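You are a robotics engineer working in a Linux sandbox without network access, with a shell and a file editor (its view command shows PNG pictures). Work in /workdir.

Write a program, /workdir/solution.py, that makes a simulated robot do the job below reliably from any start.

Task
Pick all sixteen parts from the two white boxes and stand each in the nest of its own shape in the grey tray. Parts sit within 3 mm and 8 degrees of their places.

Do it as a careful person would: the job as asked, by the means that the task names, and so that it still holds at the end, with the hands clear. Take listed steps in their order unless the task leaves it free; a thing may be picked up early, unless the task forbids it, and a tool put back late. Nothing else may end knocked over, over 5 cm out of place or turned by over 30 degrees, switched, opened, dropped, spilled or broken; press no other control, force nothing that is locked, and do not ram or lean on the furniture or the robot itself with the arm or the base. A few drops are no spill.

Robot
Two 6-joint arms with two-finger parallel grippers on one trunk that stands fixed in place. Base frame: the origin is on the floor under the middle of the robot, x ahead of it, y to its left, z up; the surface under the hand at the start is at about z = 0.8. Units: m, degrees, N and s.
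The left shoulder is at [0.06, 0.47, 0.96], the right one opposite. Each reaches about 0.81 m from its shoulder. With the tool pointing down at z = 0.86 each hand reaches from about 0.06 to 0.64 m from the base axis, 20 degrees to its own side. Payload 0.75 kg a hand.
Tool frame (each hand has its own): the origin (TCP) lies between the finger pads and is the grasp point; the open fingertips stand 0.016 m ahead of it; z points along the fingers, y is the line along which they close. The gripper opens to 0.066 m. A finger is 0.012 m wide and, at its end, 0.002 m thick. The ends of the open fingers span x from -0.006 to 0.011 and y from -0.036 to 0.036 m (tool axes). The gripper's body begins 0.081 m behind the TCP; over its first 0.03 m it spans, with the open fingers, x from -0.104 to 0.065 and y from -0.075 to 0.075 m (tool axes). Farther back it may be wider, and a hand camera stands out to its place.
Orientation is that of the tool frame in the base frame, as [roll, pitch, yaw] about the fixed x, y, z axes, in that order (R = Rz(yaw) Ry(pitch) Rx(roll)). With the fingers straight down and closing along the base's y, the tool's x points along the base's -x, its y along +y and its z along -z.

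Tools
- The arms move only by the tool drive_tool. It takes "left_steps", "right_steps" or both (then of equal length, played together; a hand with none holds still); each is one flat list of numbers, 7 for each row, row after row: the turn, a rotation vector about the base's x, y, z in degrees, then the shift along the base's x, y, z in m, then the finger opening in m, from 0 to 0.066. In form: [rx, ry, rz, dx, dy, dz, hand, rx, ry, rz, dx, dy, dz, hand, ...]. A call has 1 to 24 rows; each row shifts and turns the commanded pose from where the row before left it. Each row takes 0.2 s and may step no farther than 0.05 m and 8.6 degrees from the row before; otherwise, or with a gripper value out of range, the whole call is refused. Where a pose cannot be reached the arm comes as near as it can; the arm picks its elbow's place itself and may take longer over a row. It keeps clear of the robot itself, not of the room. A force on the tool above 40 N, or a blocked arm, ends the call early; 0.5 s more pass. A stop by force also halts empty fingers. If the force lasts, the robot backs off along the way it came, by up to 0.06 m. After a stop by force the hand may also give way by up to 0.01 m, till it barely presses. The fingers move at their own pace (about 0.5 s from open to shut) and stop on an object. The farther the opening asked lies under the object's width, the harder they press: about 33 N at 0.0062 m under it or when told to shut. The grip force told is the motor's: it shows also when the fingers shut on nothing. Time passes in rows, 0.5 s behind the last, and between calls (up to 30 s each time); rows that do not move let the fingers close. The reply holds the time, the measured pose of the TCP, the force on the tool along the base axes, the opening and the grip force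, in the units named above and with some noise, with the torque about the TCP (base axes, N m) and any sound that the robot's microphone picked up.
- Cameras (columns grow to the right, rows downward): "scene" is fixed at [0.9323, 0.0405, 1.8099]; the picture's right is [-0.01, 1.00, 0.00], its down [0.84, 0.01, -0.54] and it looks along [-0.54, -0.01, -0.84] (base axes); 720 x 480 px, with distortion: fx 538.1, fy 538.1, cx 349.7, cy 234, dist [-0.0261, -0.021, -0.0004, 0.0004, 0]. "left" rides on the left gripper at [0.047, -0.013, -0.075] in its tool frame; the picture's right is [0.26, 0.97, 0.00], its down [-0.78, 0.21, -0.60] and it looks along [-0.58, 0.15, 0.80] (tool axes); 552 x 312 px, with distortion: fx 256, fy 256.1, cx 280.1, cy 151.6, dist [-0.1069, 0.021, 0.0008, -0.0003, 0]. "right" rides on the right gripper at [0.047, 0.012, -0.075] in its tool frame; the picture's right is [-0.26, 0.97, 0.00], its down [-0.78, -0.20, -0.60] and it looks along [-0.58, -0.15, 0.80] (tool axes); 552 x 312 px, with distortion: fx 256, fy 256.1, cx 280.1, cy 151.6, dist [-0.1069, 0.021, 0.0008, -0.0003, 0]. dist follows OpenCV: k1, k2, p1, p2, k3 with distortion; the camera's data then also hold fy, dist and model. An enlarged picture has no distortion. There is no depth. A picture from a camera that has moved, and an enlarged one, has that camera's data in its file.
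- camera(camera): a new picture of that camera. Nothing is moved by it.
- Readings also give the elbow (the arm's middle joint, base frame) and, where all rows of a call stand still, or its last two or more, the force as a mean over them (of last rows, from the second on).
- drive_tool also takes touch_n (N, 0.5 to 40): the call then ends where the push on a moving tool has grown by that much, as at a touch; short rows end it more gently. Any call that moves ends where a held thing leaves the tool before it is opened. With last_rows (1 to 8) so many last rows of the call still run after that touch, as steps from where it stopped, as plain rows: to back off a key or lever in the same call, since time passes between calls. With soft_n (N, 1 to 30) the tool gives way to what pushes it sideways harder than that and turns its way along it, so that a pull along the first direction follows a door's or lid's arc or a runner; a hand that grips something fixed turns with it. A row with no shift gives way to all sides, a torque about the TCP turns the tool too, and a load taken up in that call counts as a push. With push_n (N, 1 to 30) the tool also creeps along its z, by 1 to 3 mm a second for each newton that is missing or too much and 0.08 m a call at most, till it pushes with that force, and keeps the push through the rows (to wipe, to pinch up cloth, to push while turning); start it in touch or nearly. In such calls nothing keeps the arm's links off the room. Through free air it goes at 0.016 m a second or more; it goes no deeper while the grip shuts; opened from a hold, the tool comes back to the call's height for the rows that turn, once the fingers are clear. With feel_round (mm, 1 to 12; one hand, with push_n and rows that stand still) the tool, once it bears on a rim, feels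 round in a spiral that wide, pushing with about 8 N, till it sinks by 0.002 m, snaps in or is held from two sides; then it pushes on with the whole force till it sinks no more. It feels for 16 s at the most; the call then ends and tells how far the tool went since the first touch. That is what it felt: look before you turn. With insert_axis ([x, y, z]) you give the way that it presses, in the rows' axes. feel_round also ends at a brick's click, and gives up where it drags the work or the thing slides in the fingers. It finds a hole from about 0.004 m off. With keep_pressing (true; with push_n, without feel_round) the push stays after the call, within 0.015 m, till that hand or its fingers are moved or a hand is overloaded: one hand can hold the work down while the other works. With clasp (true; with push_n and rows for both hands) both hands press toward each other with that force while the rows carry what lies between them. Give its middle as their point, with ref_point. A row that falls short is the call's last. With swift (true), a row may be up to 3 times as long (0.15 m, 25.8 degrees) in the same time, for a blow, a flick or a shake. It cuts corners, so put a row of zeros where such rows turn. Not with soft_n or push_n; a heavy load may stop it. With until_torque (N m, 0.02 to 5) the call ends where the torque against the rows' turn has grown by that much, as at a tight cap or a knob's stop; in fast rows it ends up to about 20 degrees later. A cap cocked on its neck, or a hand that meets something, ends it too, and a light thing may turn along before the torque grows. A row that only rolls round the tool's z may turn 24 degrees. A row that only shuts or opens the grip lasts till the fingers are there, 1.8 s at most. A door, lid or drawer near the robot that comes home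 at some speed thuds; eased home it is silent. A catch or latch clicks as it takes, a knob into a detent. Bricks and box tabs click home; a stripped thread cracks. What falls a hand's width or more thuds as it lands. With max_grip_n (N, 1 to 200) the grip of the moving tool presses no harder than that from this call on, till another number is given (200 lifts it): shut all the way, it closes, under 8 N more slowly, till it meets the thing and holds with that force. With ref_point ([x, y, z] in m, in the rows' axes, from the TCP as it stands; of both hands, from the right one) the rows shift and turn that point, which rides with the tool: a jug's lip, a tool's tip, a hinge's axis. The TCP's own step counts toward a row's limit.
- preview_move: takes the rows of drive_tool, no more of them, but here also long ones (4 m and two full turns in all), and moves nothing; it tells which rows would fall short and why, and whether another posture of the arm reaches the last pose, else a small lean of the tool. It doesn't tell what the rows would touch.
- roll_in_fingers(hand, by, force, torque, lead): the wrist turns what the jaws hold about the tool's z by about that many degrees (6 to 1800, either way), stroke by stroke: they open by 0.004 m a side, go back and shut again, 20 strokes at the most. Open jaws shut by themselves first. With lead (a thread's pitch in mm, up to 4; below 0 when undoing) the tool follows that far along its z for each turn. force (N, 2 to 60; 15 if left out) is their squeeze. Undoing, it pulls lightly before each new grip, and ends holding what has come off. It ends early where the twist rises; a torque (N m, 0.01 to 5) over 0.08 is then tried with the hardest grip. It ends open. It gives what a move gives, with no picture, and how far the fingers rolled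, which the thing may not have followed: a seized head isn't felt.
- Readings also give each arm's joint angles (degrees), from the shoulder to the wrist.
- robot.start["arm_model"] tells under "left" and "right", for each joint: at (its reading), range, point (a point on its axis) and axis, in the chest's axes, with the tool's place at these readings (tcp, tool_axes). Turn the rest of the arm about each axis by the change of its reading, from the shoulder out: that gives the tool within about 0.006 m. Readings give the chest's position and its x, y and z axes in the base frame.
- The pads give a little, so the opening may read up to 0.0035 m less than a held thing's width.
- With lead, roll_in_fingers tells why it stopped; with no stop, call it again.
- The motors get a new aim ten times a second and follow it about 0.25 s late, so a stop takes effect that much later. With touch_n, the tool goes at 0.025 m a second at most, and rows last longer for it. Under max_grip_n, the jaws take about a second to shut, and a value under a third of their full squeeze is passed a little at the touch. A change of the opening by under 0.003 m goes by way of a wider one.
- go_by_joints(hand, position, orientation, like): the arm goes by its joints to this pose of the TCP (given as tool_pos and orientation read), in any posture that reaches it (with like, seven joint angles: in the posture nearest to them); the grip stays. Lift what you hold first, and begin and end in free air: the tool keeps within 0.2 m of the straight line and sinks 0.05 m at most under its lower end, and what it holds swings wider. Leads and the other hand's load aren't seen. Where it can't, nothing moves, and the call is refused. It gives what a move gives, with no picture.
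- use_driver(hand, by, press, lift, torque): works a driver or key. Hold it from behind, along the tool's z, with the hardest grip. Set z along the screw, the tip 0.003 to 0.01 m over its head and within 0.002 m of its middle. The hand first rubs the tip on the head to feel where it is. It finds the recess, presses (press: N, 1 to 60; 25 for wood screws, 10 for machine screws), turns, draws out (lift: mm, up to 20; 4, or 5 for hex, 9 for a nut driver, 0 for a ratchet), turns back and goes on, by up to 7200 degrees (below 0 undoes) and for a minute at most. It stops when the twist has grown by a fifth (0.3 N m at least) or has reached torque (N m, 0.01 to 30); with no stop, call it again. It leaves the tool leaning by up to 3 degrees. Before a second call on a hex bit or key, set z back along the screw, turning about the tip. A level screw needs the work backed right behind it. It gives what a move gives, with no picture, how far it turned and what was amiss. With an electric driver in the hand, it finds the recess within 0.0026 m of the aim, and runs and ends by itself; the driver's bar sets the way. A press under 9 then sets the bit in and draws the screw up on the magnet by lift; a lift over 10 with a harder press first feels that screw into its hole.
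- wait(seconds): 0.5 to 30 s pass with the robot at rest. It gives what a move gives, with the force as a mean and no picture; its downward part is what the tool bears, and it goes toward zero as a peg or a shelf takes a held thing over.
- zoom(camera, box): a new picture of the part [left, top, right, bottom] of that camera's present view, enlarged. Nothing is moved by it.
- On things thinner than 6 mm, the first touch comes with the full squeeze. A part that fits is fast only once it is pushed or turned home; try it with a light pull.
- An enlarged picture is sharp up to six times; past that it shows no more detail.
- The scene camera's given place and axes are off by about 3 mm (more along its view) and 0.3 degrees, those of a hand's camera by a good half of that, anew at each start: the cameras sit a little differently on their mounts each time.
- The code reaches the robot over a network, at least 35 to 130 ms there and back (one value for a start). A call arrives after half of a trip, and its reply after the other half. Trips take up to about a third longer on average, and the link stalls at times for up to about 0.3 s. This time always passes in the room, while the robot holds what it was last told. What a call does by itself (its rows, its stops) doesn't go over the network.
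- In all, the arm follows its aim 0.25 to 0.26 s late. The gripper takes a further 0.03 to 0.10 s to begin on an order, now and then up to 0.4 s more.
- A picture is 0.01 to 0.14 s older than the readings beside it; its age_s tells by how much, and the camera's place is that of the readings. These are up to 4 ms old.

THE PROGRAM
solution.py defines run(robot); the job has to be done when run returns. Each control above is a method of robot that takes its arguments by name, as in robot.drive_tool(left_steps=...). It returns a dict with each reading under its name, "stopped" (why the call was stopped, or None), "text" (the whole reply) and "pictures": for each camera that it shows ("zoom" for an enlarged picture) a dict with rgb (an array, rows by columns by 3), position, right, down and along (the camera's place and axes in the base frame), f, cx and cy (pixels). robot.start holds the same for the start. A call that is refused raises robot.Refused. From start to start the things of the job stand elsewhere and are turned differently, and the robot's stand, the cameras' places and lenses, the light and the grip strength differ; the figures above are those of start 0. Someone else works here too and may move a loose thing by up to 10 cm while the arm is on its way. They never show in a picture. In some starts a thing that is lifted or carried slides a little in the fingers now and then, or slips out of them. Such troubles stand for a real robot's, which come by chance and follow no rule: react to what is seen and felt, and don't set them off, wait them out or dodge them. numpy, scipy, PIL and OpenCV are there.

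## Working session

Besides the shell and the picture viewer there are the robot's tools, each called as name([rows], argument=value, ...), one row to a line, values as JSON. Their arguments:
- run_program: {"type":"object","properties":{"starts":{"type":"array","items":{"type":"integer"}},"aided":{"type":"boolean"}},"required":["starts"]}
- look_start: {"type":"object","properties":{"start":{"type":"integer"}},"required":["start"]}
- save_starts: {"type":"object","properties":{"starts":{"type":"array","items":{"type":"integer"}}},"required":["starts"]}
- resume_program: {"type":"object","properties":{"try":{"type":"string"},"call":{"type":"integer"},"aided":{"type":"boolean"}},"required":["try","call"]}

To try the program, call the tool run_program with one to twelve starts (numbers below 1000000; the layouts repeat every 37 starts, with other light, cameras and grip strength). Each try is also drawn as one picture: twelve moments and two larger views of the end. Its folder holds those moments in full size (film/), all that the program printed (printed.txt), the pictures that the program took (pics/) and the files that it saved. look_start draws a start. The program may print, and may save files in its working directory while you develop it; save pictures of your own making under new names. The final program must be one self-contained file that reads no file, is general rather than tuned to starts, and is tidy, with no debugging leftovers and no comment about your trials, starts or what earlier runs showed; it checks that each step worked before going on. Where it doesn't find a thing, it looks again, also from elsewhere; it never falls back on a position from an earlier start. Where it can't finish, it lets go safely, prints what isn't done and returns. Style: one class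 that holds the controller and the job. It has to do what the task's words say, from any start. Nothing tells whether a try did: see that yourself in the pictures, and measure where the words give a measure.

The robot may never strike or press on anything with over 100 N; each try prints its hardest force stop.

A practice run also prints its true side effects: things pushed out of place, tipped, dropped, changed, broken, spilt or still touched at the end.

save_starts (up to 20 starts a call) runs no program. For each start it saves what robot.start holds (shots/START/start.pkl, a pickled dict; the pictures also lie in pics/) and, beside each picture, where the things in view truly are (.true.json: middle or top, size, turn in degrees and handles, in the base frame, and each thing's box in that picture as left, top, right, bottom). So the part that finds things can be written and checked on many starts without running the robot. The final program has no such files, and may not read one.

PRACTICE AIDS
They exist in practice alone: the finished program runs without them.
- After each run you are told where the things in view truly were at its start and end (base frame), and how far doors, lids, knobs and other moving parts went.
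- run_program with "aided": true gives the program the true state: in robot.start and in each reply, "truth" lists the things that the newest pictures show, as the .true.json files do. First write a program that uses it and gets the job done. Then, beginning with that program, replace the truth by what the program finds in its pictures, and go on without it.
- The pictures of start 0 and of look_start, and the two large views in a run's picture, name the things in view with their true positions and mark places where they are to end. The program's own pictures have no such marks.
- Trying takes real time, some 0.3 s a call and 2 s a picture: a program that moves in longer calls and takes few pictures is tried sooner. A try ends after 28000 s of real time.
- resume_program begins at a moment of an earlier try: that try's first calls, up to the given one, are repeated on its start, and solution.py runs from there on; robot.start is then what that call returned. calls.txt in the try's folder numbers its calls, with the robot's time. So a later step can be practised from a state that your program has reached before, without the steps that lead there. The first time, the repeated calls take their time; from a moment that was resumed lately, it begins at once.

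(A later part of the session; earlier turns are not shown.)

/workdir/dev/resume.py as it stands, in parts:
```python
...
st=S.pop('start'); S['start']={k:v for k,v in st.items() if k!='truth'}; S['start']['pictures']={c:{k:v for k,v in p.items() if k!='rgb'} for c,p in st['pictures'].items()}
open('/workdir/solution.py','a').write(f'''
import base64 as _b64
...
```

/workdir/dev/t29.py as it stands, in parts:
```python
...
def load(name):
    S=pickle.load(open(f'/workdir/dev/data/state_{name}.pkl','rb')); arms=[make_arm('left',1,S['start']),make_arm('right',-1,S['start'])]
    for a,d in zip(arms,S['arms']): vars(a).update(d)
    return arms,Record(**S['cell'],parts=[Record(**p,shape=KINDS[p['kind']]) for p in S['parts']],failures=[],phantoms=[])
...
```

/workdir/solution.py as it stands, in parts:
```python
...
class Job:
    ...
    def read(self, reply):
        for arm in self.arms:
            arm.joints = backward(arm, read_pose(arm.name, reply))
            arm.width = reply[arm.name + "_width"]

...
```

View /workdir/runs/019_start39/film.png

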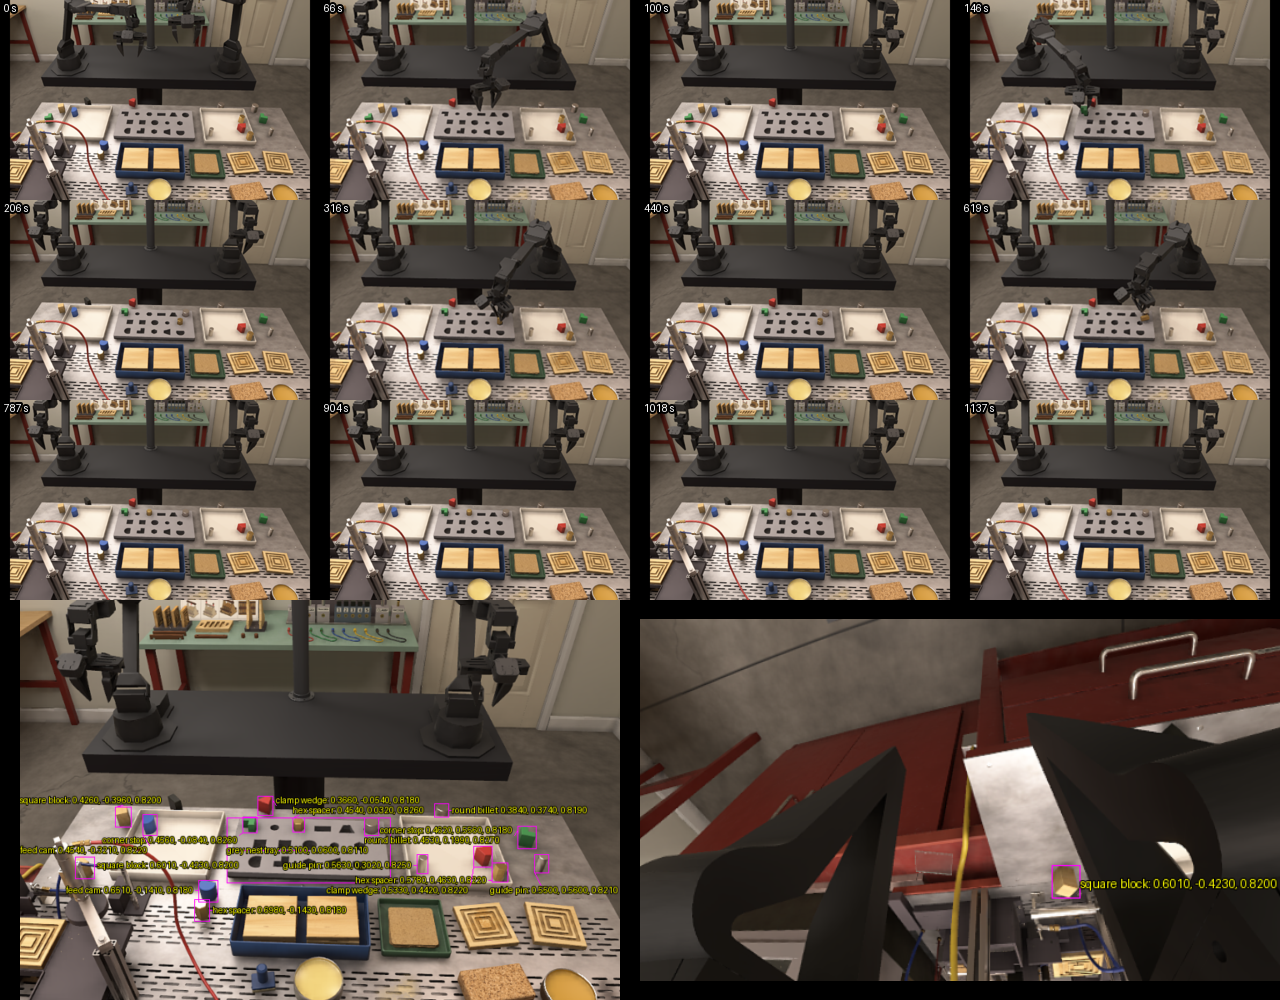

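```bash
cd /workdir && cat src/c_vision.py; grep -h "seated" runs/019_start*/log.txt | cut -c1-120 | head -40
```

```text
# ---------------------------------------------------------------- pictures

DIRECTIONS = 12
SEED_STEP = 30 * MM
SURE = 0.72
STILL = np.zeros((1, 2))
# What is added to a match's score, standing and otherwise: steel shows faintly, and stray lines mimic dull parts.
BIAS = {"steel": (0.08, -0.05), "black": (0, -0.13), "wood": (0, -0.06), "brass": (0, -0.06)}
LEVEL = np.array([0.02, 0.02, 1e-5, 1e-5, 1e-5, 0.3])
LOOSE = np.array([0.02, 0.02, 1e-5, 0.3, 0.3, 0.3])
UNBOUND = np.array([0.02, 0.02, 0.02, 0.3, 0.3, 0.3])


def camera_pose(picture):
    axes = np.stack([picture["right"], picture["down"], picture["along"]], 1)
    return pose(Rotation.from_matrix(axes).as_matrix(), picture["position"])


def make_view(picture, camera, grey=np.ones(3)):
    """A picture with its camera's pose; grey is the tray's tint as that camera shows it."""
    rgb = picture["rgb"].astype(np.float32)
    return Record(camera=camera, f=np.array([picture["f"], picture.get("fy", picture["f"])]),
                  centre=np.array([picture["cx"], picture["cy"]]), dist=picture.get("dist"), rgb=rgb,
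                  size=np.array(rgb.shape[1::-1]), soft=cv2.GaussianBlur(np.sqrt(rgb + 8), (0, 0), 0.8),
                  grey=grey, maps={}, fingers=[], before=None)


def project(view, points):
    local = apply(inverse(view.camera), points)
    xy = local[..., :2] / np.maximum(local[..., 2:], 1e-3)
    if view.dist is not None:
        k1, k2, p1, p2, k3 = view.dist
        xy = np.clip(xy, -3, 3)
        r = np.minimum((xy * xy).sum(-1, keepdims=True), 3)
        xy = xy * (1 + r * (k1 + r * (k2 + r * k3)) + 2 * (xy @ [p2, p1])[..., None]) + r * [p2, p1]
    return xy * view.f + view.centre


def in_picture(view, pixels, border=3):
    return ((pixels >= border) & (pixels < view.size - 1 - border)).all(-1)


def pixel_size(view, point):
    return max(apply(inverse(view.camera), point)[2], 0.02) / view.f[0]


def sample(image, pixels):
    """Interpolate an image at a two-dimensional array of pixel positions."""
    return cv2.remap(image, pixels.astype(np.float32), None, cv2.INTER_LINEAR, borderMode=cv2.BORDER_REPLICATE)


def ramp(value, zero, one):
    return np.clip((value - zero) / (one - zero), 0, 1)


def edge_maps(view):
    """The grain of a view and, for each direction, each pixel's distance (in twentieths) to an edge with that normal."""
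    if "edges" not in view.maps:
        smooth = cv2.GaussianBlur(view.soft, (0, 0), 0.6)
        bands = np.dstack([smooth.mean(2), (smooth[..., 0] - smooth[..., 2]) / 2, (smooth[..., 0] - smooth[..., 1]) / 2])
        gx, gy = (cv2.Sobel(bands, cv2.CV_32F, *order, scale=1 / 8) for order in ((1, 0), (0, 1)))
        best = np.hypot(gx, gy).argmax(2)[..., None]
        gx, gy = (np.take_along_axis(g, best, 2)[..., 0] for g in (gx, gy))
        strength = np.hypot(gx, gy)
        grain = max(float(np.percentile(strength[strength > 1e-3], 30)), 0.015)
        thin = cv2.Canny(*((g * 1000).astype(np.int16) for g in (gx, gy)), 2000 * grain, 3500 * grain, L2gradient=True) > 0
        direction = np.arctan2(gy, gx) * DIRECTIONS / np.pi
        maps = []
        for i in range(DIRECTIONS):
            match = thin & (abs((direction - i + DIRECTIONS / 2) % DIRECTIONS - DIRECTIONS / 2) < 1.3)
            maps.append(np.minimum(cv2.distanceTransform((~match).astype(np.uint8), cv2.DIST_L2, 3) * 20, 255))
        view.maps["edges"] = grain, np.array(maps).astype(np.uint8)
    return view.maps["edges"]


def colour_map(view, colour):
    """How well each pixel suits a colour, from 0 to 1."""
    if colour not in view.maps:
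        rgb = cv2.GaussianBlur(view.rgb, (0, 0), 1.0) / view.grey + 6
        red, blue = np.log(rgb[..., 0] / rgb[..., 1]), np.log(rgb[..., 2] / rgb[..., 1])
        light = rgb.max(2) / np.percentile(rgb[::4, ::4, 1], 80)
        glare = ramp(view.rgb[..., 0], 235, 250)
        view.maps[colour] = {
            "red": lambda: ramp(red, 0.3, 0.6) * ramp(red + 2 * blue, -0.2, 0.1),
            "green": lambda: ramp(-red, 0.1, 0.3) * ramp(-blue, 0.05, 0.2),
            "blue": lambda: ramp(blue - red, 0.25, 0.55) * ramp(blue, 0.1, 0.25),
            "brass": lambda: np.maximum(ramp(red - blue, 0.15, 0.35) * ramp(-blue, 0.08, 0.2) * ramp(red, 0.7, 0.5),
                                        np.maximum(glare, ramp(light, 1.15, 1.4)) / 2),
            "wood": lambda: ramp(red - blue + 0.3 * glare, 0.36, 0.56) * ramp(0.08 * glare - blue, 0.18, 0.32) * ramp(red, 0.7, 0.5),
            "black": lambda: ramp(light, 0.75, 0.5) * ramp(np.hypot(red, blue), 0.35, 0.2),
            "steel": lambda: ramp(light, 0.1, 0.25) * ramp(np.hypot(red, blue), 0.6, 0.4),
        }[colour]().astype(np.float32)
    return view.maps[colour]


def image_edges(view, T, edges):
    """World points, pixels and picture normals of model edges at a pose."""
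    points = apply(T, edges[:, 0])
    pixels = project(view, points)
    tangents = project(view, apply(T, edges[:, 0] + 1e-4 * edges[:, 1])) - pixels
    return points, pixels, unit(tangents) @ [[0, 1], [-1, 0]]


def nearest_edges(view, pixels, normals, reach, signed):
    """The offset along each normal to the likeliest edge, and how far it can be trusted."""
    steps = np.arange(-reach - 1.25, reach + 1.3, 0.25)
    profile = sample(view.soft, pixels[:, None] + normals[:, None] * steps[:, None])
    if signed:
        profile = profile * (profile / profile.max(1, keepdims=True)) ** 3 / 4
    slope = (profile[:, 6:] - profile[:, :-6]) / 1.5
    slope = slope.mean(2) if signed else np.sqrt((slope ** 2).mean(2))
    slope, steps = slope / edge_maps(view)[0], steps[4:-4]
    before, middle, after = slope[:, :-2], slope[:, 1:-1], slope[:, 2:]
    peaks = np.where((middle >= before) & (middle > after) & (middle > 1.5), middle, 0)
    pick = np.arange(len(pixels)), (np.sqrt(peaks) * np.exp(-(steps / reach) ** 2)).argmax(1)
    bend = np.minimum((before + after - 2 * middle)[pick], -1e-6)
    offsets = steps[pick[1]] + 0.25 * np.clip((before - after)[pick] / (2 * bend), -0.5, 0.5)
    return offsets, ramp(peaks[pick], 1.5, 6) * in_picture(view, pixels)


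def fit(view, edges_at, T, spread, reaches, prior=None, pivot=None, signed=False):
    """Move a pose until the model's edges lie on the picture's.

    spread holds the expected shift and turn (about the pivot) from the prior pose; reaches holds the search
    distance in pixels for each round. Signed edges are dark on their left and light on their right.
    """
    prior = T if prior is None else prior
    anchor = shift(apply(inverse(T), T[:3, 3] if pivot is None else pivot))
    stiffness = np.diag(1 / np.square(spread))
    for reach in reaches:
        edges = edges_at(T)
        if len(edges) < 6:
            break
        points, pixels, normals = image_edges(view, T, edges)
        offsets, trust = nearest_edges(view, pixels, normals, reach, signed)
        centre = (T @ anchor)[:3, 3]
        pull = np.stack([((project(view, points + 1e-5 * axis) - pixels) * normals).sum(1) / 1e-5 for axis in (X, Y, Z)], 1)
        jacobian = np.hstack([pull, np.cross(points - centre, pull)])
        back = stiffness @ difference(prior @ anchor, T @ anchor)
        step = np.zeros(6)
        for scale in (0.8, 0.5, 0.35, 0.35):
            weights = trust / (1 + ((offsets - jacobian @ step) / (scale * reach)) ** 2) ** 2
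            step = np.linalg.solve(jacobian.T * weights @ jacobian + stiffness, jacobian.T * weights @ offsets + back)
        T = motion(step, centre) @ T
    return T


def gather(view, image, pixels, moves, layers=0):
    """An image's values at the pixels, for each of a number of moves of them all."""
    pixels, moves = np.rint(np.clip(pixels, -9999, 9999)).astype(np.int32), np.rint(moves).astype(np.int32)
    width, height = view.size
    columns = np.clip(pixels[..., 0] + moves[:, :1], 0, width - 1)
    rows = np.clip(pixels[..., 1] + moves[:, 1:], 0, height - 1)
    return image.ravel()[(rows + layers * height) * width + columns]


def edge_support(view, pixels, normals, moves=STILL, tolerance=2.5, weights=None):
    """The share of model edges that lie near picture edges of their direction, for each move."""
    layers = np.rint(np.arctan2(normals[:, 1], normals[:, 0]) * DIRECTIONS / np.pi).astype(np.int32) % DIRECTIONS
    gaps = gather(view, edge_maps(view)[1], pixels, moves, layers)
    return np.average(np.maximum(1 - (gaps / np.float32(20 * tolerance)) ** 2, 0), 1, weights)


def visible_edges(view, shape, T, screens=()):
    """A part's edges that the camera can see, and which of them belong to its silhouette."""
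    eye = apply(inverse(T), view.camera[:3, 3])
    first, second = (((eye - shape.edges[:, 0]) * shape.edges[:, i]).sum(1) > 0 for i in (2, 3))
    seen = np.flatnonzero((first != second) | (first & shape.sharp))
    if len(shape.bodies) > 1:
        seen = seen[~hidden(shape.edges[seen, 0], eye, shape.bodies, -1.05 * CHAMFER)]
    if screens:
        seen = seen[~hidden(apply(T, shape.edges[seen, 0]), view.camera[:3, 3], screens)]
    return shape.edges[seen], (first != second)[seen]


def part_scores(view, shape, T, moves, tolerance, screens=()):
    """How well a part at a pose suits the picture (0 to 1), and how much of it it explains, for each move in pixels."""
    edges, silhouette = visible_edges(view, shape, T)
    points, pixels, normals = image_edges(view, T, edges)
    shown = in_picture(view, pixels) & ~hidden(points, view.camera[:3, 3], screens)
    scores = np.zeros(len(moves))
    if (silhouette & shown).sum() < 10:
        return scores, scores
    stride = 1 if len(moves) == 1 else 2
    outline, middle = pixels[silhouette & shown][::2 * stride], project(view, T[:3, 3])
    colours = colour_map(view, shape.colour)
    inside = gather(view, colours, middle + 0.8 * (outline - middle), moves).mean(1)
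    live, used = inside > 0.25, np.flatnonzero(shown)[::stride]
    if not live.any():
        return scores, scores
    spots = pixels[used] @ [1, 1j] * pixel_size(view, T[:3, 3])
    weights = (0.5 + 0.5 * silhouette[used]) / np.maximum(1 - abs(spots - spots[:, None]) / (3 * MM * stride), 0).sum(1)
    scores[live] = edge_support(view, pixels[used], normals[used], moves[live], tolerance, weights)
    if shape.colour not in ("steel", "brass"):
        outside = gather(view, colours, middle + 1.25 * (outline - middle), moves[live]).mean(1)
        scores[live] = 0.75 * scores[live] + 0.25 * ramp(inside[live] - outside, 0, 0.7)
    scores *= ramp(inside, 0.1, 0.55) * ramp(shown.mean(), -0.3, 0.55)
    return scores, np.maximum(scores - 0.35, 0) * weights.sum()


def match_part(view, shape, guesses, window, spread, screens=(), keep=3, prior=None, pivot=None):
    """Search round each guessed pose and refine the best few: gives the fit that explains most."""
    trials = []
    for T in guesses:
        size = pixel_size(view, T[:3, 3])
        step = max(2, round(1.2 * MM / size))
        line = np.arange(-round(window / size / step), round(window / size / step) + 1) * step
        moves = grid(line, line)
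        _, evidence = part_scores(view, shape, T, moves, 1.6 * step, screens)
        trials.append((evidence.max(), T, moves[evidence.argmax()], step))
    best = Record(score=0, evidence=0, pose=guesses[0])
    for evidence, guess, move, step in sorted(trials, key=lambda trial: -trial[0])[:keep]:
        if evidence == 0:
            break
        across = view.camera[:3, :2].T * MM
        rates = project(view, guess[:3, 3] + across) - project(view, guess[:3, 3])
        T = shift(move @ np.linalg.inv(rates) @ across) @ guess
        T = fit(view, lambda P: visible_edges(view, shape, P, screens)[0], T, spread,
                (2 * step, 1.5 * step, 1.5 * step, 2.5, 2, 2), prior, pivot)
        (score,), (evidence,) = part_scores(view, shape, T, STILL, max(2.2, 0.7 * step), screens)
        if evidence > best.evidence:
            best = Record(score=score, evidence=evidence, pose=T)
    return best


def top_view(view, image, low, high, z, step):
    """An image of a view redrawn as seen from above at height z; rows run along x."""
    xs, ys = np.arange(low[0], high[0], step), np.arange(low[1], high[1], step)
    return sample(image, project(view, grid(xs, ys, [z])).reshape(len(xs), len(ys), 2))


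def spot_tray(view):
    """The tray's rough pose, from its pattern of nests."""
    low, high, step, half = np.array([0.0, -0.6]), np.array([0.95, 0.6]), 2.5 * MM, 80
    light = top_view(view, np.log(view.rgb.mean(2) + 8), low, high, TRAY_Z, step)
    marks = np.minimum(abs(light - cv2.medianBlur((light * 40).astype(np.uint8), 25) / np.float32(40)), 0.4)
    best = (-1, None)
    for angle in np.arange(0, 360, 3) * DEG:
        pattern, plate = np.zeros((2, 2 * half + 1, 2 * half + 1), np.float32)
        for image, outlines in ((pattern, MOUTHS), (plate, [at_height(rectangle(*TRAY_SIZE[:2] - 12 * MM), 0)])):
            corners = [np.rint(16 * (apply(turn(Z * angle), o)[:, 1::-1] / step + half)).astype(np.int32) for o in outlines]
            cv2.fillPoly(image, corners, 1, shift=4)
        kernel = pattern / pattern.sum() - (plate - pattern) / (plate - pattern).sum()
        _, score, _, (column, row) = cv2.minMaxLoc(cv2.matchTemplate(marks, kernel, cv2.TM_CCORR))
        if score > best[0]:
            best = score, shift(np.r_[low + (np.array([row, column]) + half) * step, TRAY_Z]) @ turn(Z * angle)
    return best[1]


def spot_outline(view, edges, guess, reach, angles=(0,)):
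    """Slide a level outline over the bench round a guess, to where it matches best."""
    size = pixel_size(view, guess[:3, 3])
    line = np.arange(-reach, reach + size, 1.5 * size)
    offsets = grid(line, line, [0])
    best = (-1, guess)
    for angle in angles:
        T = guess @ turn(Z * angle)
        points, _, normals = image_edges(view, T, edges)
        pixels = project(view, points + offsets[:, None])
        scores = edge_support(view, pixels, normals, STILL, 2.0)
        if scores.max() > best[0]:
            best = scores.max(), shift(offsets[scores.argmax()]) @ T
    return fit(view, lambda _: edges, best[1], LEVEL, (3, 2, 2))


def nest_edges(view, tray, screens):
    """The edges of the nests that show in a view."""
    points = apply(tray, NEST_EDGES[:, 0])
    shown = np.flatnonzero(in_picture(view, project(view, points)))
    return NEST_EDGES[shown[~hidden(points[shown], view.camera[:3, 3], screens, 1.5 * MM)]]


def tray_support(view, tray, screens):
    """How many points on the nests' edges should show, and the share of them that do."""
    edges = nest_edges(view, tray, screens)
    return len(edges), edge_support(view, *image_edges(view, tray, edges)[1:])[0] if len(edges) else 0


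def search_tray(view, guess, screens, window):
    """The tray's pose in a view whose camera may be some degrees off, or None."""
    edges = nest_edges(view, guess, screens)
    if len(edges) < 60:
        return None
    pivot = apply(guess, edges[:, 0]).mean(0)
    line = np.arange(-window, window + 1, 4)
    moves, trials = grid(line, line), []
    for yaw, lift in grid(np.array([-6, -3, 0, 3, 6]) * DEG, np.array([-20, -10, 0, 10, 20]) * MM):
        T = motion(np.r_[Z * lift, Z * yaw], pivot) @ guess
        scores = edge_support(view, *image_edges(view, T, edges[::2])[1:], moves, 7)
        rates = project(view, pivot + MM * np.array([X, Y])) - project(view, pivot)
        trials.append((scores.max(), shift(np.r_[moves[scores.argmax()] @ np.linalg.inv(rates) * MM, 0]) @ T))
    fits = [fit(view, lambda P: nest_edges(view, P, screens), T, UNBOUND, (12, 9, 6, 4, 3, 2.5, 2.5), pivot=pivot, signed=True)
            for _, T in sorted(trials, key=lambda trial: -trial[0])[:5]]
    best = max(fits, key=lambda T: tray_support(view, T, screens)[1])
    count, support = tray_support(view, best, screens)
    return best if count >= 60 and support > 0.6 else None


def tray_tint(view, tray, screens):
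    points = apply(tray, grid([-0.028, 0.028], np.linspace(-0.15, 0.15, 60), [0]))
    pixels = project(view, points[~hidden(points, view.camera[:3, 3], screens, 2 * MM)])
    tint = np.median(sample(view.rgb, pixels[in_picture(view, pixels)][None])[0], 0)
    return tint / tint.mean()


def sighted_at(view, shape, T, z):
    """Slide a part along the line of sight until its lowest point is at a height."""
    ray = T[:3, 3] - view.camera[:3, 3]
    return shift(ray * (z - lowest(shape, T)) / ray[2]) @ T


def grounded(cell, view, shape, T):
    """Slide a part along the line of sight until it rests on a surface, in a nest or on seated parts."""
    for z in (TRAY_Z, BENCH_Z + 6 * MM, BENCH_Z + BOX_WALL, BENCH_Z):
        if floor_height(cell, sighted_at(view, shape, T, z)[:3, 3]) > z - 0.5 * MM:
            break
    if z == TRAY_Z:
        hollows = placed(cell.tray, [hollow for nest, hollow in enumerate(NEST_HOLLOWS) if nest not in cell.filled])
        others = part_bodies(cell)
        for rise in np.arange(-NEST_DEPTH, 19 * MM if tilt(T) > 30 * DEG else MM, 2 * MM):
            points = apply(sighted_at(view, shape, T, z + rise), shape.skin)
            in_tray = (points[:, 2] < z - MM) & (distances(points, hollows, 3 * MM) > 2 * MM)
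            if not in_tray.any() and distances(points, others, MM).min() > -2 * MM:
                return sighted_at(view, shape, T, z + rise)
    return sighted_at(view, shape, T, z)


def settle_part(view, shape, T, screens):
    """The fits that a rough pose may stand for: level, tilted or both."""
    free = match_part(view, shape, [T], 0, LOOSE, screens)
    free.evidence *= 0.87
    if tilt(free.pose) > 25 * DEG and tilt(T) > DEG:
        return [free]
    upright = motion(np.r_[0, 0, 0, aligning(free.pose[:3, 2] * np.sign(free.pose[2, 2]), Z)], free.pose[:3, 3]) @ free.pose
    level = match_part(view, shape, [T if tilt(T) < DEG else upright], 0, LEVEL, screens)
    return [level] if tilt(free.pose) < 6 * DEG else [level, free]


def is_possible(cell, view, shape, T, bodies):
    """Whether a part at this pose is on the bench, clear of other things and of the sight of other parts."""
    floor = floor_height(cell, T[:3, 3]) + MM
    core = np.maximum(apply(T, shape.skin * 0.6), (-np.inf, -np.inf, floor))
    if not on_bench(cell, T[:3, 3]) or distances(core, bodies, MM).min() <= 0:
        return False
    tops = np.reshape([P[:3, 3] + Z * other.height * 0.45 for other, P in known_parts(cell)], (-1, 3))
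    return (distances(apply(inverse(cell.bench), np.r_[T[:2, 3], floor][None]), BENCH_BODIES, MM)[0] > -4 * MM
            and not hidden(tops, view.camera[:3, 3], placed(T, shape.bodies), -2 * MM).any())


def credit(cell, view, shape, match, T, screens):
    """How far a match at a pose can be believed.

    A leaning part needs something to lean on, a part on the tray hides the nests behind it, and what an earlier
    picture did not show cannot be furniture.
    """
    score = match.score + BIAS.get(shape.colour, (0, -0.04))[int(tilt(T) > DEG)]
    if DEG < tilt(T) < 75 * DEG and distances(apply(T, shape.skin), screens, 9 * MM).min() > 6 * MM:
        score -= 0.1
    behind = NEST_EDGES[hidden(apply(cell.tray, NEST_EDGES[:, 0]), view.camera[:3, 3], placed(T, shape.bodies), 2 * MM)]
    if len(behind) > 4 and shape.colour in ("steel", "black"):
        score -= 0.35 * edge_support(view, *image_edges(view, cell.tray, behind)[1:])[0]
    if view.before:
        score += 0.3 * max(match.score - part_scores(view.before, shape, match.pose, STILL, 2.2, screens)[0][0] - 0.15, 0)
    return score


def spot_parts(cell, view, kind, rotations, bodies):
    """Sightings of one kind of part near the view's seed points; the bodies may hide some of it."""
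    shape = KINDS[kind]
    blur = 7 * MM / pixel_size(view, view.seeds.mean(0))
    tinted = sample(cv2.GaussianBlur(colour_map(view, shape.colour), (0, 0), blur), project(view, view.seeds)[None])[0] > 0.1
    found = []
    for seed in view.seeds[tinted & (distances(view.seeds, bodies, MM) > -5 * MM)]:
        screens = [body for body in bodies + view.fingers if hidden(seed[None], view.camera[:3, 3], [body], 45 * MM)[0]]
        guesses = [sighted_at(view, shape, shift(seed) @ R, floor_height(cell, seed)) for R in rotations]
        match = match_part(view, shape, guesses, 0.6 * SEED_STEP, LEVEL if tilt(rotations[0]) < DEG else LOOSE, screens)
        if match.score < 0.4:
            continue
        for settled in settle_part(view, shape, grounded(cell, view, shape, match.pose), screens):
            T = grounded(cell, view, shape, settled.pose)
            if settled.score > 0.45 and is_possible(cell, view, shape, T, bodies):
                found.append(Record(kind=kind, shape=shape, pose=T, ray=unit(T[:3, 3] - view.camera[:3, 3]),
                                    score=credit(cell, view, shape, settled, T, screens), evidence=settled.evidence))
    return found


def likeliest(cell, sightings, least):
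    """The best sightings that do not overlap, as many of each kind as there are empty nests."""
    def near(part, others, reach):
        return [other for other in others if np.linalg.norm((part.pose - other.pose)[:3, 3]) < reach]

    def belief(part):
        refuted = sum(other.kind == part.kind for other in near(part, cell.phantoms, 18 * MM))
        return part.score - refuted * (0.08 if tilt(part.pose) < DEG else 0.14)

    parts, sightings = [], [part for part in sightings if belief(part) > least]
    for part in sorted(sightings, key=belief, reverse=True):
        outdone = any(other.kind == part.kind and other.evidence > part.evidence and other.score > part.score - 0.1
                      for other in near(part, sightings, 18 * MM))
        if not outdone and part.kind in missing_kinds(cell, parts) and not near(part, parts, 18 * MM):
            parts.append(part)
    return parts


def find_parts(cell, views):
    """The loose parts that the views show. Parts that are not found standing are sought in other attitudes."""
    sightings = []
    for manner, step in (("standing", 15), ("lying", 15), ("leaning", 20), ("anyhow", 25)):
        cell.parts = likeliest(cell, sightings, SURE)
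        for kind in missing_kinds(cell, cell.parts):
            rotations, bodies = attitudes(KINDS[kind], manner, step * DEG), obstacles(cell)
            sightings += [part for view in views for part in spot_parts(cell, view, kind, rotations, bodies)]
    return likeliest(cell, sightings, 0.58)


def is_seated(view, tray, nest):
    """Whether the picture shows a nest's part standing in it."""
    shape, place = KINDS[NESTS[nest][0]], seat(tray, nest)
    match = match_part(view, shape, [place], 2 * MM, LEVEL, view.fingers + placed(tray, [TRAY_BODY]), prior=place)
    off, askew = np.linalg.norm(difference(nearest_twin(shape, match.pose, place), place).reshape(2, 3), axis=1)
    return match.score > 0.5 and off < 3 * MM and askew < 7 * DEG


[63 120s c50]   seated 5 round billet True 80 [ 1.   0.  -0.8]
[85 146s c51]   seated 10 hex spacer True 62 [ 0.8 -0.1 -1.2]
[105 176s c52]   seated 0 corner stop True 78 [0.5 1.2 0.1]
[112 187s c54]   seated 0 corner stop True 88 [-0.5 -1.4  0.3]
[112 187s c54]   seated 5 round billet True 0/76 [-0.6 -0.7 -2.9]
[112 187s c54]   seated 10 hex spacer True 0/73 [-0.3 -0.7  0.1]
[143 241s c110]   seated 9 guide pin True 66 [ 1.7 -1.8 -2.4]
[150 253s c112]   seated 0 corner stop True 87 [-0.5 -1.3  0.3]
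[150 253s c112]   seated 5 round billet True 0/77 [-0.7 -0.7 -2.5]
[150 253s c112]   seated 9 guide pin True 0/79 [-0.1 -1.7  0.1]
[150 253s c112]   seated 10 hex spacer True 73 [-0.3 -0.7  0.2]
[186 310s c164]   seated 6 square block True 76 [ 2.3  0.3 -0.8]
[209 340s c165]   seated 8 round billet True 72 [ 1.6 -1.3  3.3]
[228 366s c166]   seated 2 hex spacer True 72 [1.4 1.3 1.1]
[249 395s c167]   seated 4 clamp wedge True 80 [-0.2 -1.1 -0.3]
[272 426s c168]   seated 11 feed cam True 86 [1.  0.3 0.9]
[290 448s c169]   seated 3 pusher head True 88 [ 0.7  2.2 -0.3]
[333 513s c171]   seated 14 clamp wedge True 77 [ 2.1  0.1 -2.1]
[357 540s c173]   seated 13 hex spacer False 70 [ 2.2 -3.   0.3]
[361 545s c175]   seated 0 corner stop True 87 [-0.5 -1.3  0.3]
[361 545s c175]   seated 2 hex spacer True 0/69 [-0.7 -0.9  0.4]
[361 545s c175]   seated 3 pusher head True 92 [-1.  -1.4 -0.2]
[361 545s c175]   seated 4 clamp wedge True 90 [-1.4 -1.3  0.5]
[361 545s c175]   seated 5 round billet True 77 [-0.7 -0.7 -2.3]
[361 545s c175]   seated 6 square block True 80 [-0.  -0.8  1.4]
[361 545s c175]   seated 8 round billet True 0/79 [-0.1 -1.7 -3.3]
[361 545s c175]   seated 9 guide pin True 76 [-0.1 -1.7  1. ]
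[361 545s c175]   seated 10 hex spacer True 74 [-0.2 -0.6  1. ]
[361 545s c175]   seated 11 feed cam True 85 [-0.7 -1.3  2.9]
[361 545s c175]   seated 13 hex spacer True 0/59 [ 0.  -1.5  0.3]
[361 545s c175]   seated 14 clamp wedge True 88 [-0.3 -2.  -0.2]
[413 638s c223]   seated 15 feed cam True 82 [-0.5  0.5 -0.6]
[451 695s c226]   seated 12 corner stop False 68 [ 3.2 -0.1 -0.1]
[455 701s c228]   seated 0 corner stop True 87 [-0.5 -1.3  0.2]
[455 701s c228]   seated 2 hex spacer True 0/70 [-0.7 -0.9  0.6]
[455 701s c228]   seated 3 pusher head True 92 [-1.  -1.4 -0.2]
[455 701s c228]   seated 4 clamp wedge True 90 [-1.4 -1.2  0.2]
[455 701s c228]   seated 5 round billet True 79 [-0.6 -0.7  0. ]
[455 701s c228]   seated 6 square block True 79 [-0.  -0.8  1.4]
[455 701s c228]   seated 8 round billet True 0/82 [-0.2 -1.6  1.6]
```

```bash
cd /workdir && grep -h "seated" runs/019_start39/log.txt | cut -c1-100 | head -14; for s in 58 60 65 38; do echo == $s; grep "SURVEY" runs/019_start$s/log.txt | head -1 | cut -c1-60; grep "seated.*False" runs/019_start$s/log.txt | cut -c1-100; grep "seated" runs/019_start$s/log.txt | tail -16 | cut -c1-100 | awk '{printf "%s; ", $0}' | sed -E 's/\[[0-9]+ [0-9]+s c[0-9]+\] +seated//g; s/ +/ /g'; echo; done; cat dev/replay.py; cat dev/t22.py
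```

```text
[63 123s c38]   seated 5 round billet True 78 [0.7 0.4 1.3]
[92 157s c39]   seated 0 corner stop True 83 [ 0.6 -0.3  0.2]
[117 188s c41]   seated 10 hex spacer True 73 [ 0.7 -0.6 -0. ]
[129 205s c43]   seated 0 corner stop False 90 [-3.8 -1.1  0.5]
[129 205s c43]   seated 5 round billet False 0/77 [-3.8  1.   2.8]
[129 205s c43]   seated 10 hex spacer False 0/83 [-3.2  0.4  0.2]
[161 259s c71]   seated 5 round billet True 85 [ 0.7 -0.8  1.3]
[182 286s c72]   seated 0 corner stop True 83 [ 0.5 -0.7 -0.5]
[221 325s c74]   seated 10 hex spacer True 75 [ 0.8 -0.5  0.2]
[225 330s c76]   seated 0 corner stop False 88 [-3.9 -1.3  0.2]
[225 330s c76]   seated 5 round billet False 0/77 [-3.9  0.3 -1.4]
[225 330s c76]   seated 10 hex spacer False 0/84 [-3.3  0.5  0.5]
[255 380s c102]   seated 5 round billet True 84 [ 1.3 -0.7 -1.6]
[280 406s c103]   seated 10 hex spacer True 71 [ 0.5 -0.5 -1.2]
== 58
[17 8s c67] SURVEY tray [571.5 -43. ] filled 0 round 553,443
[159 254s c98]   seated 3 pusher head False 88 [ 1.3  3.2 -0.4]
[229 368s c154]   seated 13 hex spacer False 70 [ 2.7  4.4 -1. ]
[317 516s c216]   seated 12 corner stop False 77 [3.4 1.9 0.3]
[508 772s c284]   seated 8 round billet False 68 [2.6 2.8 1. ]
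[575 874s c341]   seated 15 feed cam False 77 [ 3.6 -1.2 -1.5]
[615 923s c354]   seated 3 pusher head False 93 [-0.7  2.9  0. ]
 15 feed cam True 0/88 [ 0.2 2.3 -0.3]; 0 corner stop True 86 [-1.9 1.2 0.7]; 1 guide pin True 74 [-1.1 1.3 1.9]; 2 hex spacer True 72 [-0.5 2. 0.8]; 3 pusher head True 91 [-1. 2. -0.1]; 4 clamp wedge True 89 [-0.8 1.9 0.1]; 5 round billet True 75 [-0.7 2.4 0.3]; 6 square block True 90 [0.1 1.7 0.5]; 7 square block True 91 [-1.1 1.5 0.8]; 8 round billet True 76 [ 0.2 1.8 -0.2]; 9 guide pin True 61 [-0.8 2.2 2.1]; 10 hex spacer True 71 [-1.4 2.4 0.6]; 11 feed cam True 89 [-1. 1.6 1.3]; 12 corner stop True 84 [ 0.2 2.1 -0.1]; 13 hex spacer True 72 [-1. 2.3 0.9]; 15 feed cam True 0/88 [ 0.2 2.3 -0.4]; 
== 60
[17 8s c23] SURVEY tray [485.7 -98.8] filled 0 feed  398,-48
[313 404s c53]   seated 9 guide pin False 74 [ 2.2 -2.3 -4.6]
 0 corner stop True 93 [-2.7 1. -0.2]; 1 guide pin True 73 [-1.6 0. 0.2]; 2 hex spacer True 83 [-1.9 1.2 0.1]; 3 pusher head True 94 [-2. 0.3 0.5]; 4 clamp wedge True 93 [-2.4 1.5 -0.1]; 5 round billet True 72 [-1.5 1.3 -0.6]; 6 square block True 86 [-0.9 0.9 -0. ]; 7 square block True 80 [-0.8 0.9 0.3]; 8 round billet True 79 [-0.6 1. 2.5]; 9 guide pin True 80 [-0.6 0.6 2.2]; 10 hex spacer True 71 [-1.2 0.6 -0.4]; 11 feed cam True 91 [-2.1 0.1 -0. ]; 12 corner stop True 90 [-1.2 0.7 0.5]; 13 hex spacer True 74 [-1.5 1.3 0.4]; 14 clamp wedge True 92 [-1.3 1.6 0.3]; 15 feed cam True 92 [-0.8 0.7 -0.4]; 
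== 65
[17 8s c23] SURVEY tray [380.5  24.1] filled 0 round 300,482
[202 286s c54]   seated 2 hex spacer False 63 [7.8 1.4 4.1]
[454 642s c85]   seated 4 clamp wedge False 0/91 [-2.5  1.8 -0.3]
 0 corner stop True 84 [-2.1 0.1 0. ]; 1 guide pin True 80 [-0.7 0.3 -0.2]; 2 hex spacer True 82 [-2.2 0.6 0.8]; 3 pusher head True 89 [-2. 0.9 0.1]; 4 clamp wedge True 91 [-2.2 1.2 0.1]; 5 round billet True 72 [-1.7 0.6 0.1]; 6 square block True 80 [-2. 1.3 0.9]; 7 square block True 81 [-1.6 0.8 1. ]; 8 round billet True 74 [-0.7 1.2 2.7]; 9 guide pin True 67 [-1.8 1.2 -1.8]; 10 hex spacer True 78 [-1.8 0.6 0.3]; 11 feed cam True 94 [-1.2 1.4 0.5]; 12 corner stop True 85 [-0.5 0.3 0.1]; 13 hex spacer True 69 [-0.5 1.4 0.4]; 14 clamp wedge True 90 [-0.7 1. 0.1]; 15 feed cam True 86 [-0.8 1.5 -3.3]; 
== 38
[17 8s c45] SURVEY tray [481.1  12. ] filled 0 corne 405,-35
[357 540s c173]   seated 13 hex spacer False 70 [ 2.2 -3.   0.3]
[451 695s c226]   seated 12 corner stop False 68 [ 3.2 -0.1 -0.1]
[619 965s c375]   seated 1 guide pin False 74 [ 1.9 -2.8  5.5]
 0 corner stop True 88 [-0.5 -1.4 0.1]; 1 guide pin True 79 [-0.3 -1.5 -1. ]; 2 hex spacer True 69 [-0.7 -0.9 0.5]; 3 pusher head True 92 [-1. -1.4 -0.3]; 4 clamp wedge True 90 [-1.4 -1.2 0.3]; 5 round billet True 76 [-0.7 -0.7 -2.2]; 6 square block True 80 [-0. -0.8 1.6]; 7 square block True 83 [-0.8 -0.6 0.7]; 8 round billet True 77 [-0.1 -1.7 -1.3]; 9 guide pin True 70 [-0.1 -1.7 3.6]; 10 hex spacer True 73 [-0.2 -0.6 0.8]; 11 feed cam True 84 [-0.7 -1.3 2.4]; 12 corner stop True 89 [ 0.2 -0.8 0.2]; 13 hex spacer True 58 [ 0. -1.5 0.6]; 14 clamp wedge True 87 [-0.3 -1.9 -0.2]; 15 feed cam True 88 [-0.4 -1.2 -1.8]; 
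"""replay.py RUN call [call...] : replays a logged run with its own solution.py and draws what was fitted at these picture calls"""
import sys,pickle,runpy,glob,cv2,numpy as np,os
run=sys.argv[1]; want=[int(a) for a in sys.argv[2:]]; d=f'/workdir/runs/{run}'
st,calls,found=pickle.load(open(d+'/out.pkl','rb')); G={'__name__':'x'}; exec(compile(open(os.environ.get('SRC',d+'/solution.py')).read(),'solution.py','exec'),G)
D=G['_D']; ims={}; files=iter(sorted([f for f in glob.glob(d+'/pics/*.png') if not os.path.basename(f).startswith('000')],key=lambda f:int(os.path.basename(f).split('_')[0])))
class R:
    start=st; Refused=KeyError; i=0
    def __getattr__(s,name):
        def f(**kw):
            if s.i>=max(want): raise SystemExit
            n,k,r=calls[s.i]; s.i+=1; assert n==name,(s.i,n,name); r=dict(r)
            r['pictures']={c:{**p,'rgb':cv2.imread(next(files))[:,:,::-1].copy()} for c,p in r['pictures'].items()}
            return r
        return f
def dots(im,px,col):
    for a in px:
        if abs(a).max()<5e3: cv2.circle(im,tuple(int(round(x*16)) for x in a),14,col,-1,cv2.LINE_AA,4)
def hook(kind,r,a,k):
    n=len(D.calls)
    if n not in want: return
    v=a[0]; im=ims.setdefault(n,(255*(v.rgb[:,:,::-1]/255.)**.8).astype(np.uint8).copy())
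    if kind=='match' and r and im.shape==v.rgb.shape: dots(im,G['image_edges'](v,r.pose,G['visible_edges'](v,a[1],r.pose,a[5] if len(a)>5 else ())[0])[1],(0,255,0))
    if kind=='tray' and r[0]: dots(im,G['image_edges'](v,a[1],G['nest_edges'](*a))[1],(0,0,255))
    cv2.putText(im,str(n),(3,im.shape[0]-5),0,.6,(255,0,255),2)
D.hook=hook; D.cache=found; D.log=open('/tmp/replay.txt','w'); G['run'](R())
L=list(ims.values()); n=2 if len(L)<7 else 3
h=max(i.shape[0] for i in L); w=max(i.shape[1] for i in L); L=[cv2.copyMakeBorder(i,0,h-i.shape[0],0,w-i.shape[1],0) for i in L]; L+=[L[0]*0]*(-len(L)%n)
cv2.imwrite('/workdir/view/a.png',np.vstack([np.hstack(L[i:i+n]) for i in range(0,len(L),n)]))
from sv import *
import sys
for run in (RUNS[int(sys.argv[1])::2] if len(sys.argv[1])<2 else sys.argv[1:]):
    t0=time.time(); cell,views,tr=case(run); off=np.r_[cell.tray[:2,3]-tr[0]['centre'][:2],0]; P=find_parts(cell,views); out=[]
    for p in P:
        d,tl=min([(np.linalg.norm(p.pose[:3,3]-off-t['centre']),t['tilt']) for t in tr if t['name']==p.kind] or [(0,0)])
        if d>.005 or p.score<SURE or abs(tilt(p.pose)/DEG-min(tl,180-tl))>4: out.append(f"{p.kind[:5]} s{p.score:.2f} d{d/MM:.0f} t{tilt(p.pose)/DEG:.0f}/{tl}")
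    print(run,len(P),out,round(time.time()-t0),flush=True)
```

```bash
cd /workdir && OMP_NUM_THREADS=1 python dev/replay.py 019_start39 129 && python -c "
import cv2; im=cv2.imread('view/a.png'); print(im.shape); im=im[:, :im.shape[1]//2]; cv2.imwrite('view/a.png',cv2.resize(im,None,fx=2,fy=2,interpolation=cv2.INTER_CUBIC))"
```

```text
Looking again, because the left arm was stopped (stopped in row 8 (left hand): the held thing left the tool; the commanded pose is now the measured one).
(482, 1440, 3)
```

View /workdir/view/a.png

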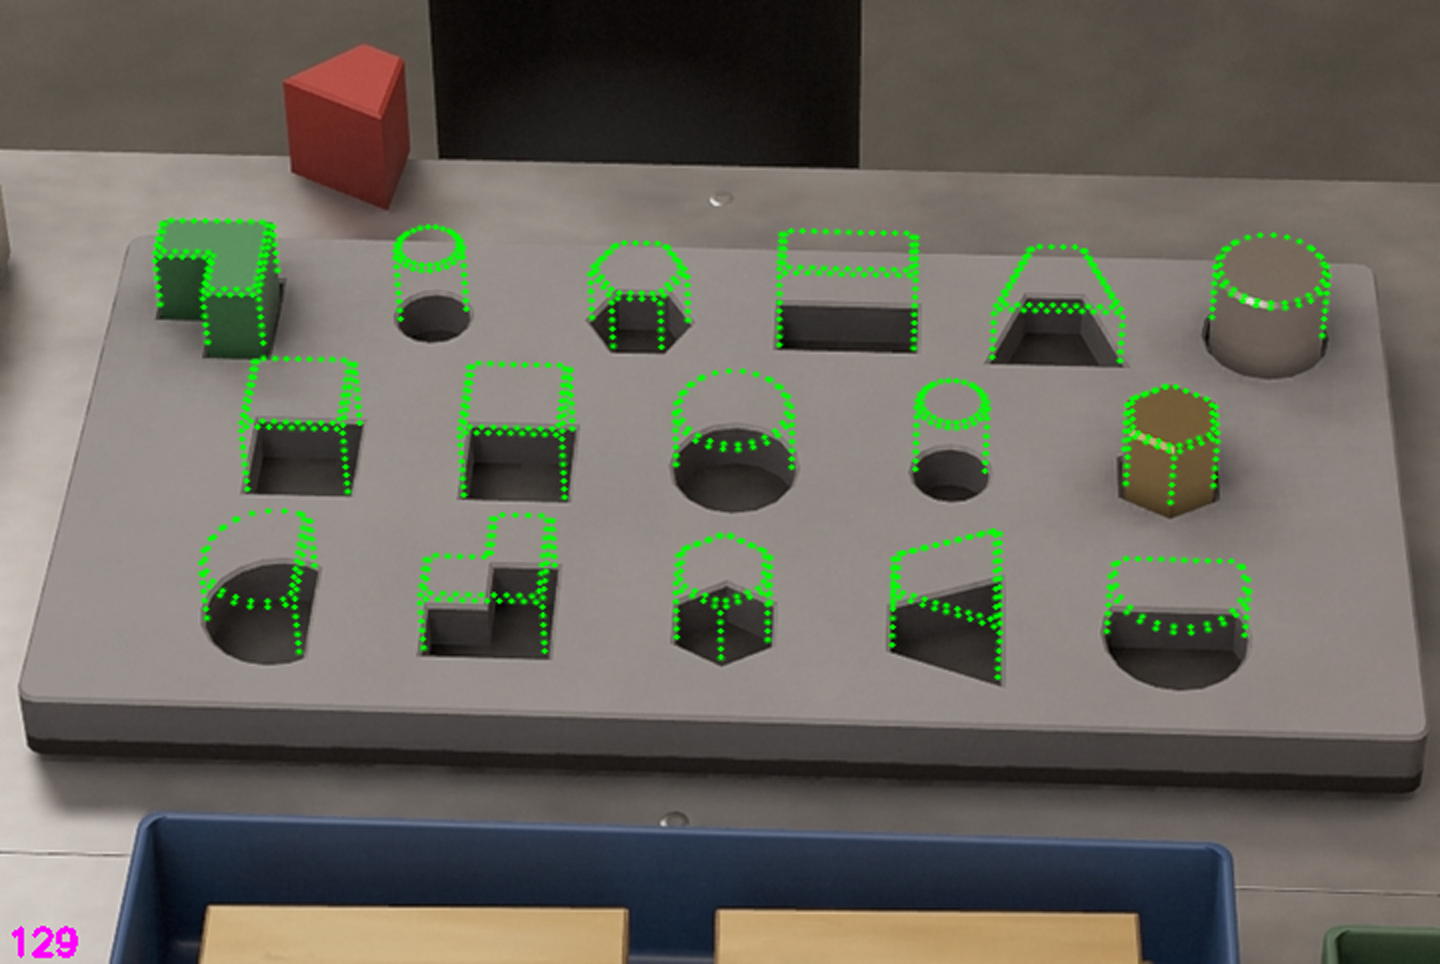

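```bash
cd /workdir && cat > dev/t31.py <<'E'
import glob,re,pickle,numpy as np,runpy
S=runpy.run_path('/workdir/solution.py'); R=[]
for f in sorted(glob.glob('runs/01[4569]_start*/log.txt')):
    st,calls,_=pickle.load(open(f.replace('log.txt','out.pkl'),'rb')); cam=np.array(st['pictures']['scene']['position']); L=open(f).read().split('\n'); rows=[]
    tray=np.array(re.search(r'SURVEY tray \[(.*?)\]',[l for l in L if 'SURVEY' in l][-1])[1].split(),float)/1000
    for l in L:
        m=re.match(r'\[(\d+) .*seated (\d+) .* (True|False) \S*?(\d+) \[(.*)\]',l)
        if m and calls[int(m[1])-1][0]=='zoom' and int(m[4])>55: rows.append(np.array(m[5].split(),float))
    d=tray-cam[:2]; t=np.linalg.norm(d)/(cam[2]-.84); d/=np.linalg.norm(d); rows=np.array(rows)
    if len(rows): a=rows[:,:2]@d; c=rows[:,:2]@[-d[1],d[0]]; print(f[5:-8],f'tan {t:.2f} along {a.mean():.1f}±{a.std():.1f} across {c.mean():.1f}±{c.std():.1f} b {a.mean()/t:.1f}'); R.append((t,a.mean()))
print(np.polyfit(*np.array(R).T,1))
E
python dev/t31.py; grep -n "NEST_DEPTH" src/*.py | cut -c1-170
```

```text
014_start11 tan 1.11 along 1.3±0.6 across 0.3±0.3 b 1.2
014_start12 tan 0.81 along 1.1±0.4 across 0.1±0.5 b 1.3
src/b_things.py:6:NEST_DEPTH = 16 * MM
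src/b_things.py:162:    return tray @ T @ shift(Z * (KINDS[kind].height / 2 - NEST_DEPTH))
src/b_things.py:167:    tops = [apply(T, at_height(KINDS[kind].outline, KINDS[kind].height - NEST_DEPTH)) for kind, T in NESTS]
src/c_vision.py:320:        for rise in np.arange(-NEST_DEPTH, 19 * MM if tilt(T) > 30 * DEG else MM, 2 * MM):
src/f_job.py:330:            gap, aside = miss[2] - NEST_DEPTH, np.linalg.norm(miss[:2])
src/f_job.py:332:            hover = shift(Z * (NEST_DEPTH + 4 * MM)) @ goal @ inverse(load.held)Traceback (most recent call last):
  File "/workdir/dev/t31.py", line 4, in <module>
    st,calls,_=pickle.load(open(f.replace('log.txt','out.pkl'),'rb')); cam=np.array(st['pictures']['scene']['position']); L=open(f).read().split('\n'); rows=[]
                           ~~~~^^^^^^^^^^^^^^^^^^^^^^^^^^^^^^^^^^^^^
FileNotFoundError: [Errno 2] No such file or directory: 'runs/014_start23/out.pkl'
```

```bash
cd /workdir && sed -i "s#_start\*/log.txt')):#_start*/out.pkl')):\n    f=f.replace('out.pkl','log.txt')#" dev/t31.py && python dev/t31.py; python - <<'E'
import json,glob
t=json.load(open(glob.glob('/workdir/shots/0/pics/*scene*.true.json')[0])); t=t if isinstance(t,list) else t.get('things',t); print(t[0]); print(t[1])
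E
```

```text
014_start11 tan 1.11 along 1.3±0.6 across 0.3±0.3 b 1.2
014_start12 tan 0.81 along 1.1±0.4 across 0.1±0.5 b 1.3
014_start35 tan 1.00 along 1.4±0.4 across 0.2±0.6 b 1.4
015_start11 tan 1.11 along 0.6±0.5 across -0.4±0.5 b 0.5
015_start12 tan 0.81 along 1.0±0.4 across 0.3±0.6 b 1.3
015_start20 tan 0.56 along 1.1±0.5 across -0.0±0.5 b 1.9
015_start23 tan 0.82 along 1.2±0.5 across 0.1±0.4 b 1.4
015_start5 tan 0.78 along 1.1±0.5 across 0.4±0.4 b 1.3
016_start21 tan 0.58 along 1.3±0.4 across -0.0±0.3 b 2.3
016_start23 tan 0.82 along 1.2±0.5 across -0.1±0.4 b 1.5
016_start25 tan 0.57 along 1.1±0.5 across 0.0±0.5 b 1.9
016_start26 tan 1.07 along 0.5±0.5 across -0.1±0.4 b 0.5
016_start3 tan 0.96 along 0.9±0.5 across -0.2±0.4 b 0.9
016_start30 tan 0.75 along 1.2±0.6 across 0.1±0.5 b 1.6
019_start38 tan 0.57 along 1.3±0.4 across 0.0±0.4 b 2.3
019_start39 tan 1.09 along 3.7±0.4 across 0.0±0.8 b 3.4
019_start58 tan 0.74 along 2.1±0.4 across -0.1±0.6 b 2.8
019_start60 tan 0.54 along 1.7±0.6 across -0.4±0.5 b 3.1
019_start65 tan 0.62 along 1.7±0.5 across -0.1±0.5 b 2.7
[0.2 1.2]
{'name': 'grey nest tray', 'centre': [0.41, -0.04, 0.811], 'size': [0.344, 0.176, 0.022], 'yaw': -90.0, 'tilt': 0, 'foot_top_z': [0.8, 0.822], 'box': [224, 243, 398, 324]}
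{'name': 'hex spacer', 'centre': [0.445, -0.432, 0.822], 'size': [0.026, 0.023, 0.036], 'yaw': 63.0, 'tilt': 0, 'foot_top_z': [0.804, 0.84], 'box': [112, 283, 130, 302]}
```

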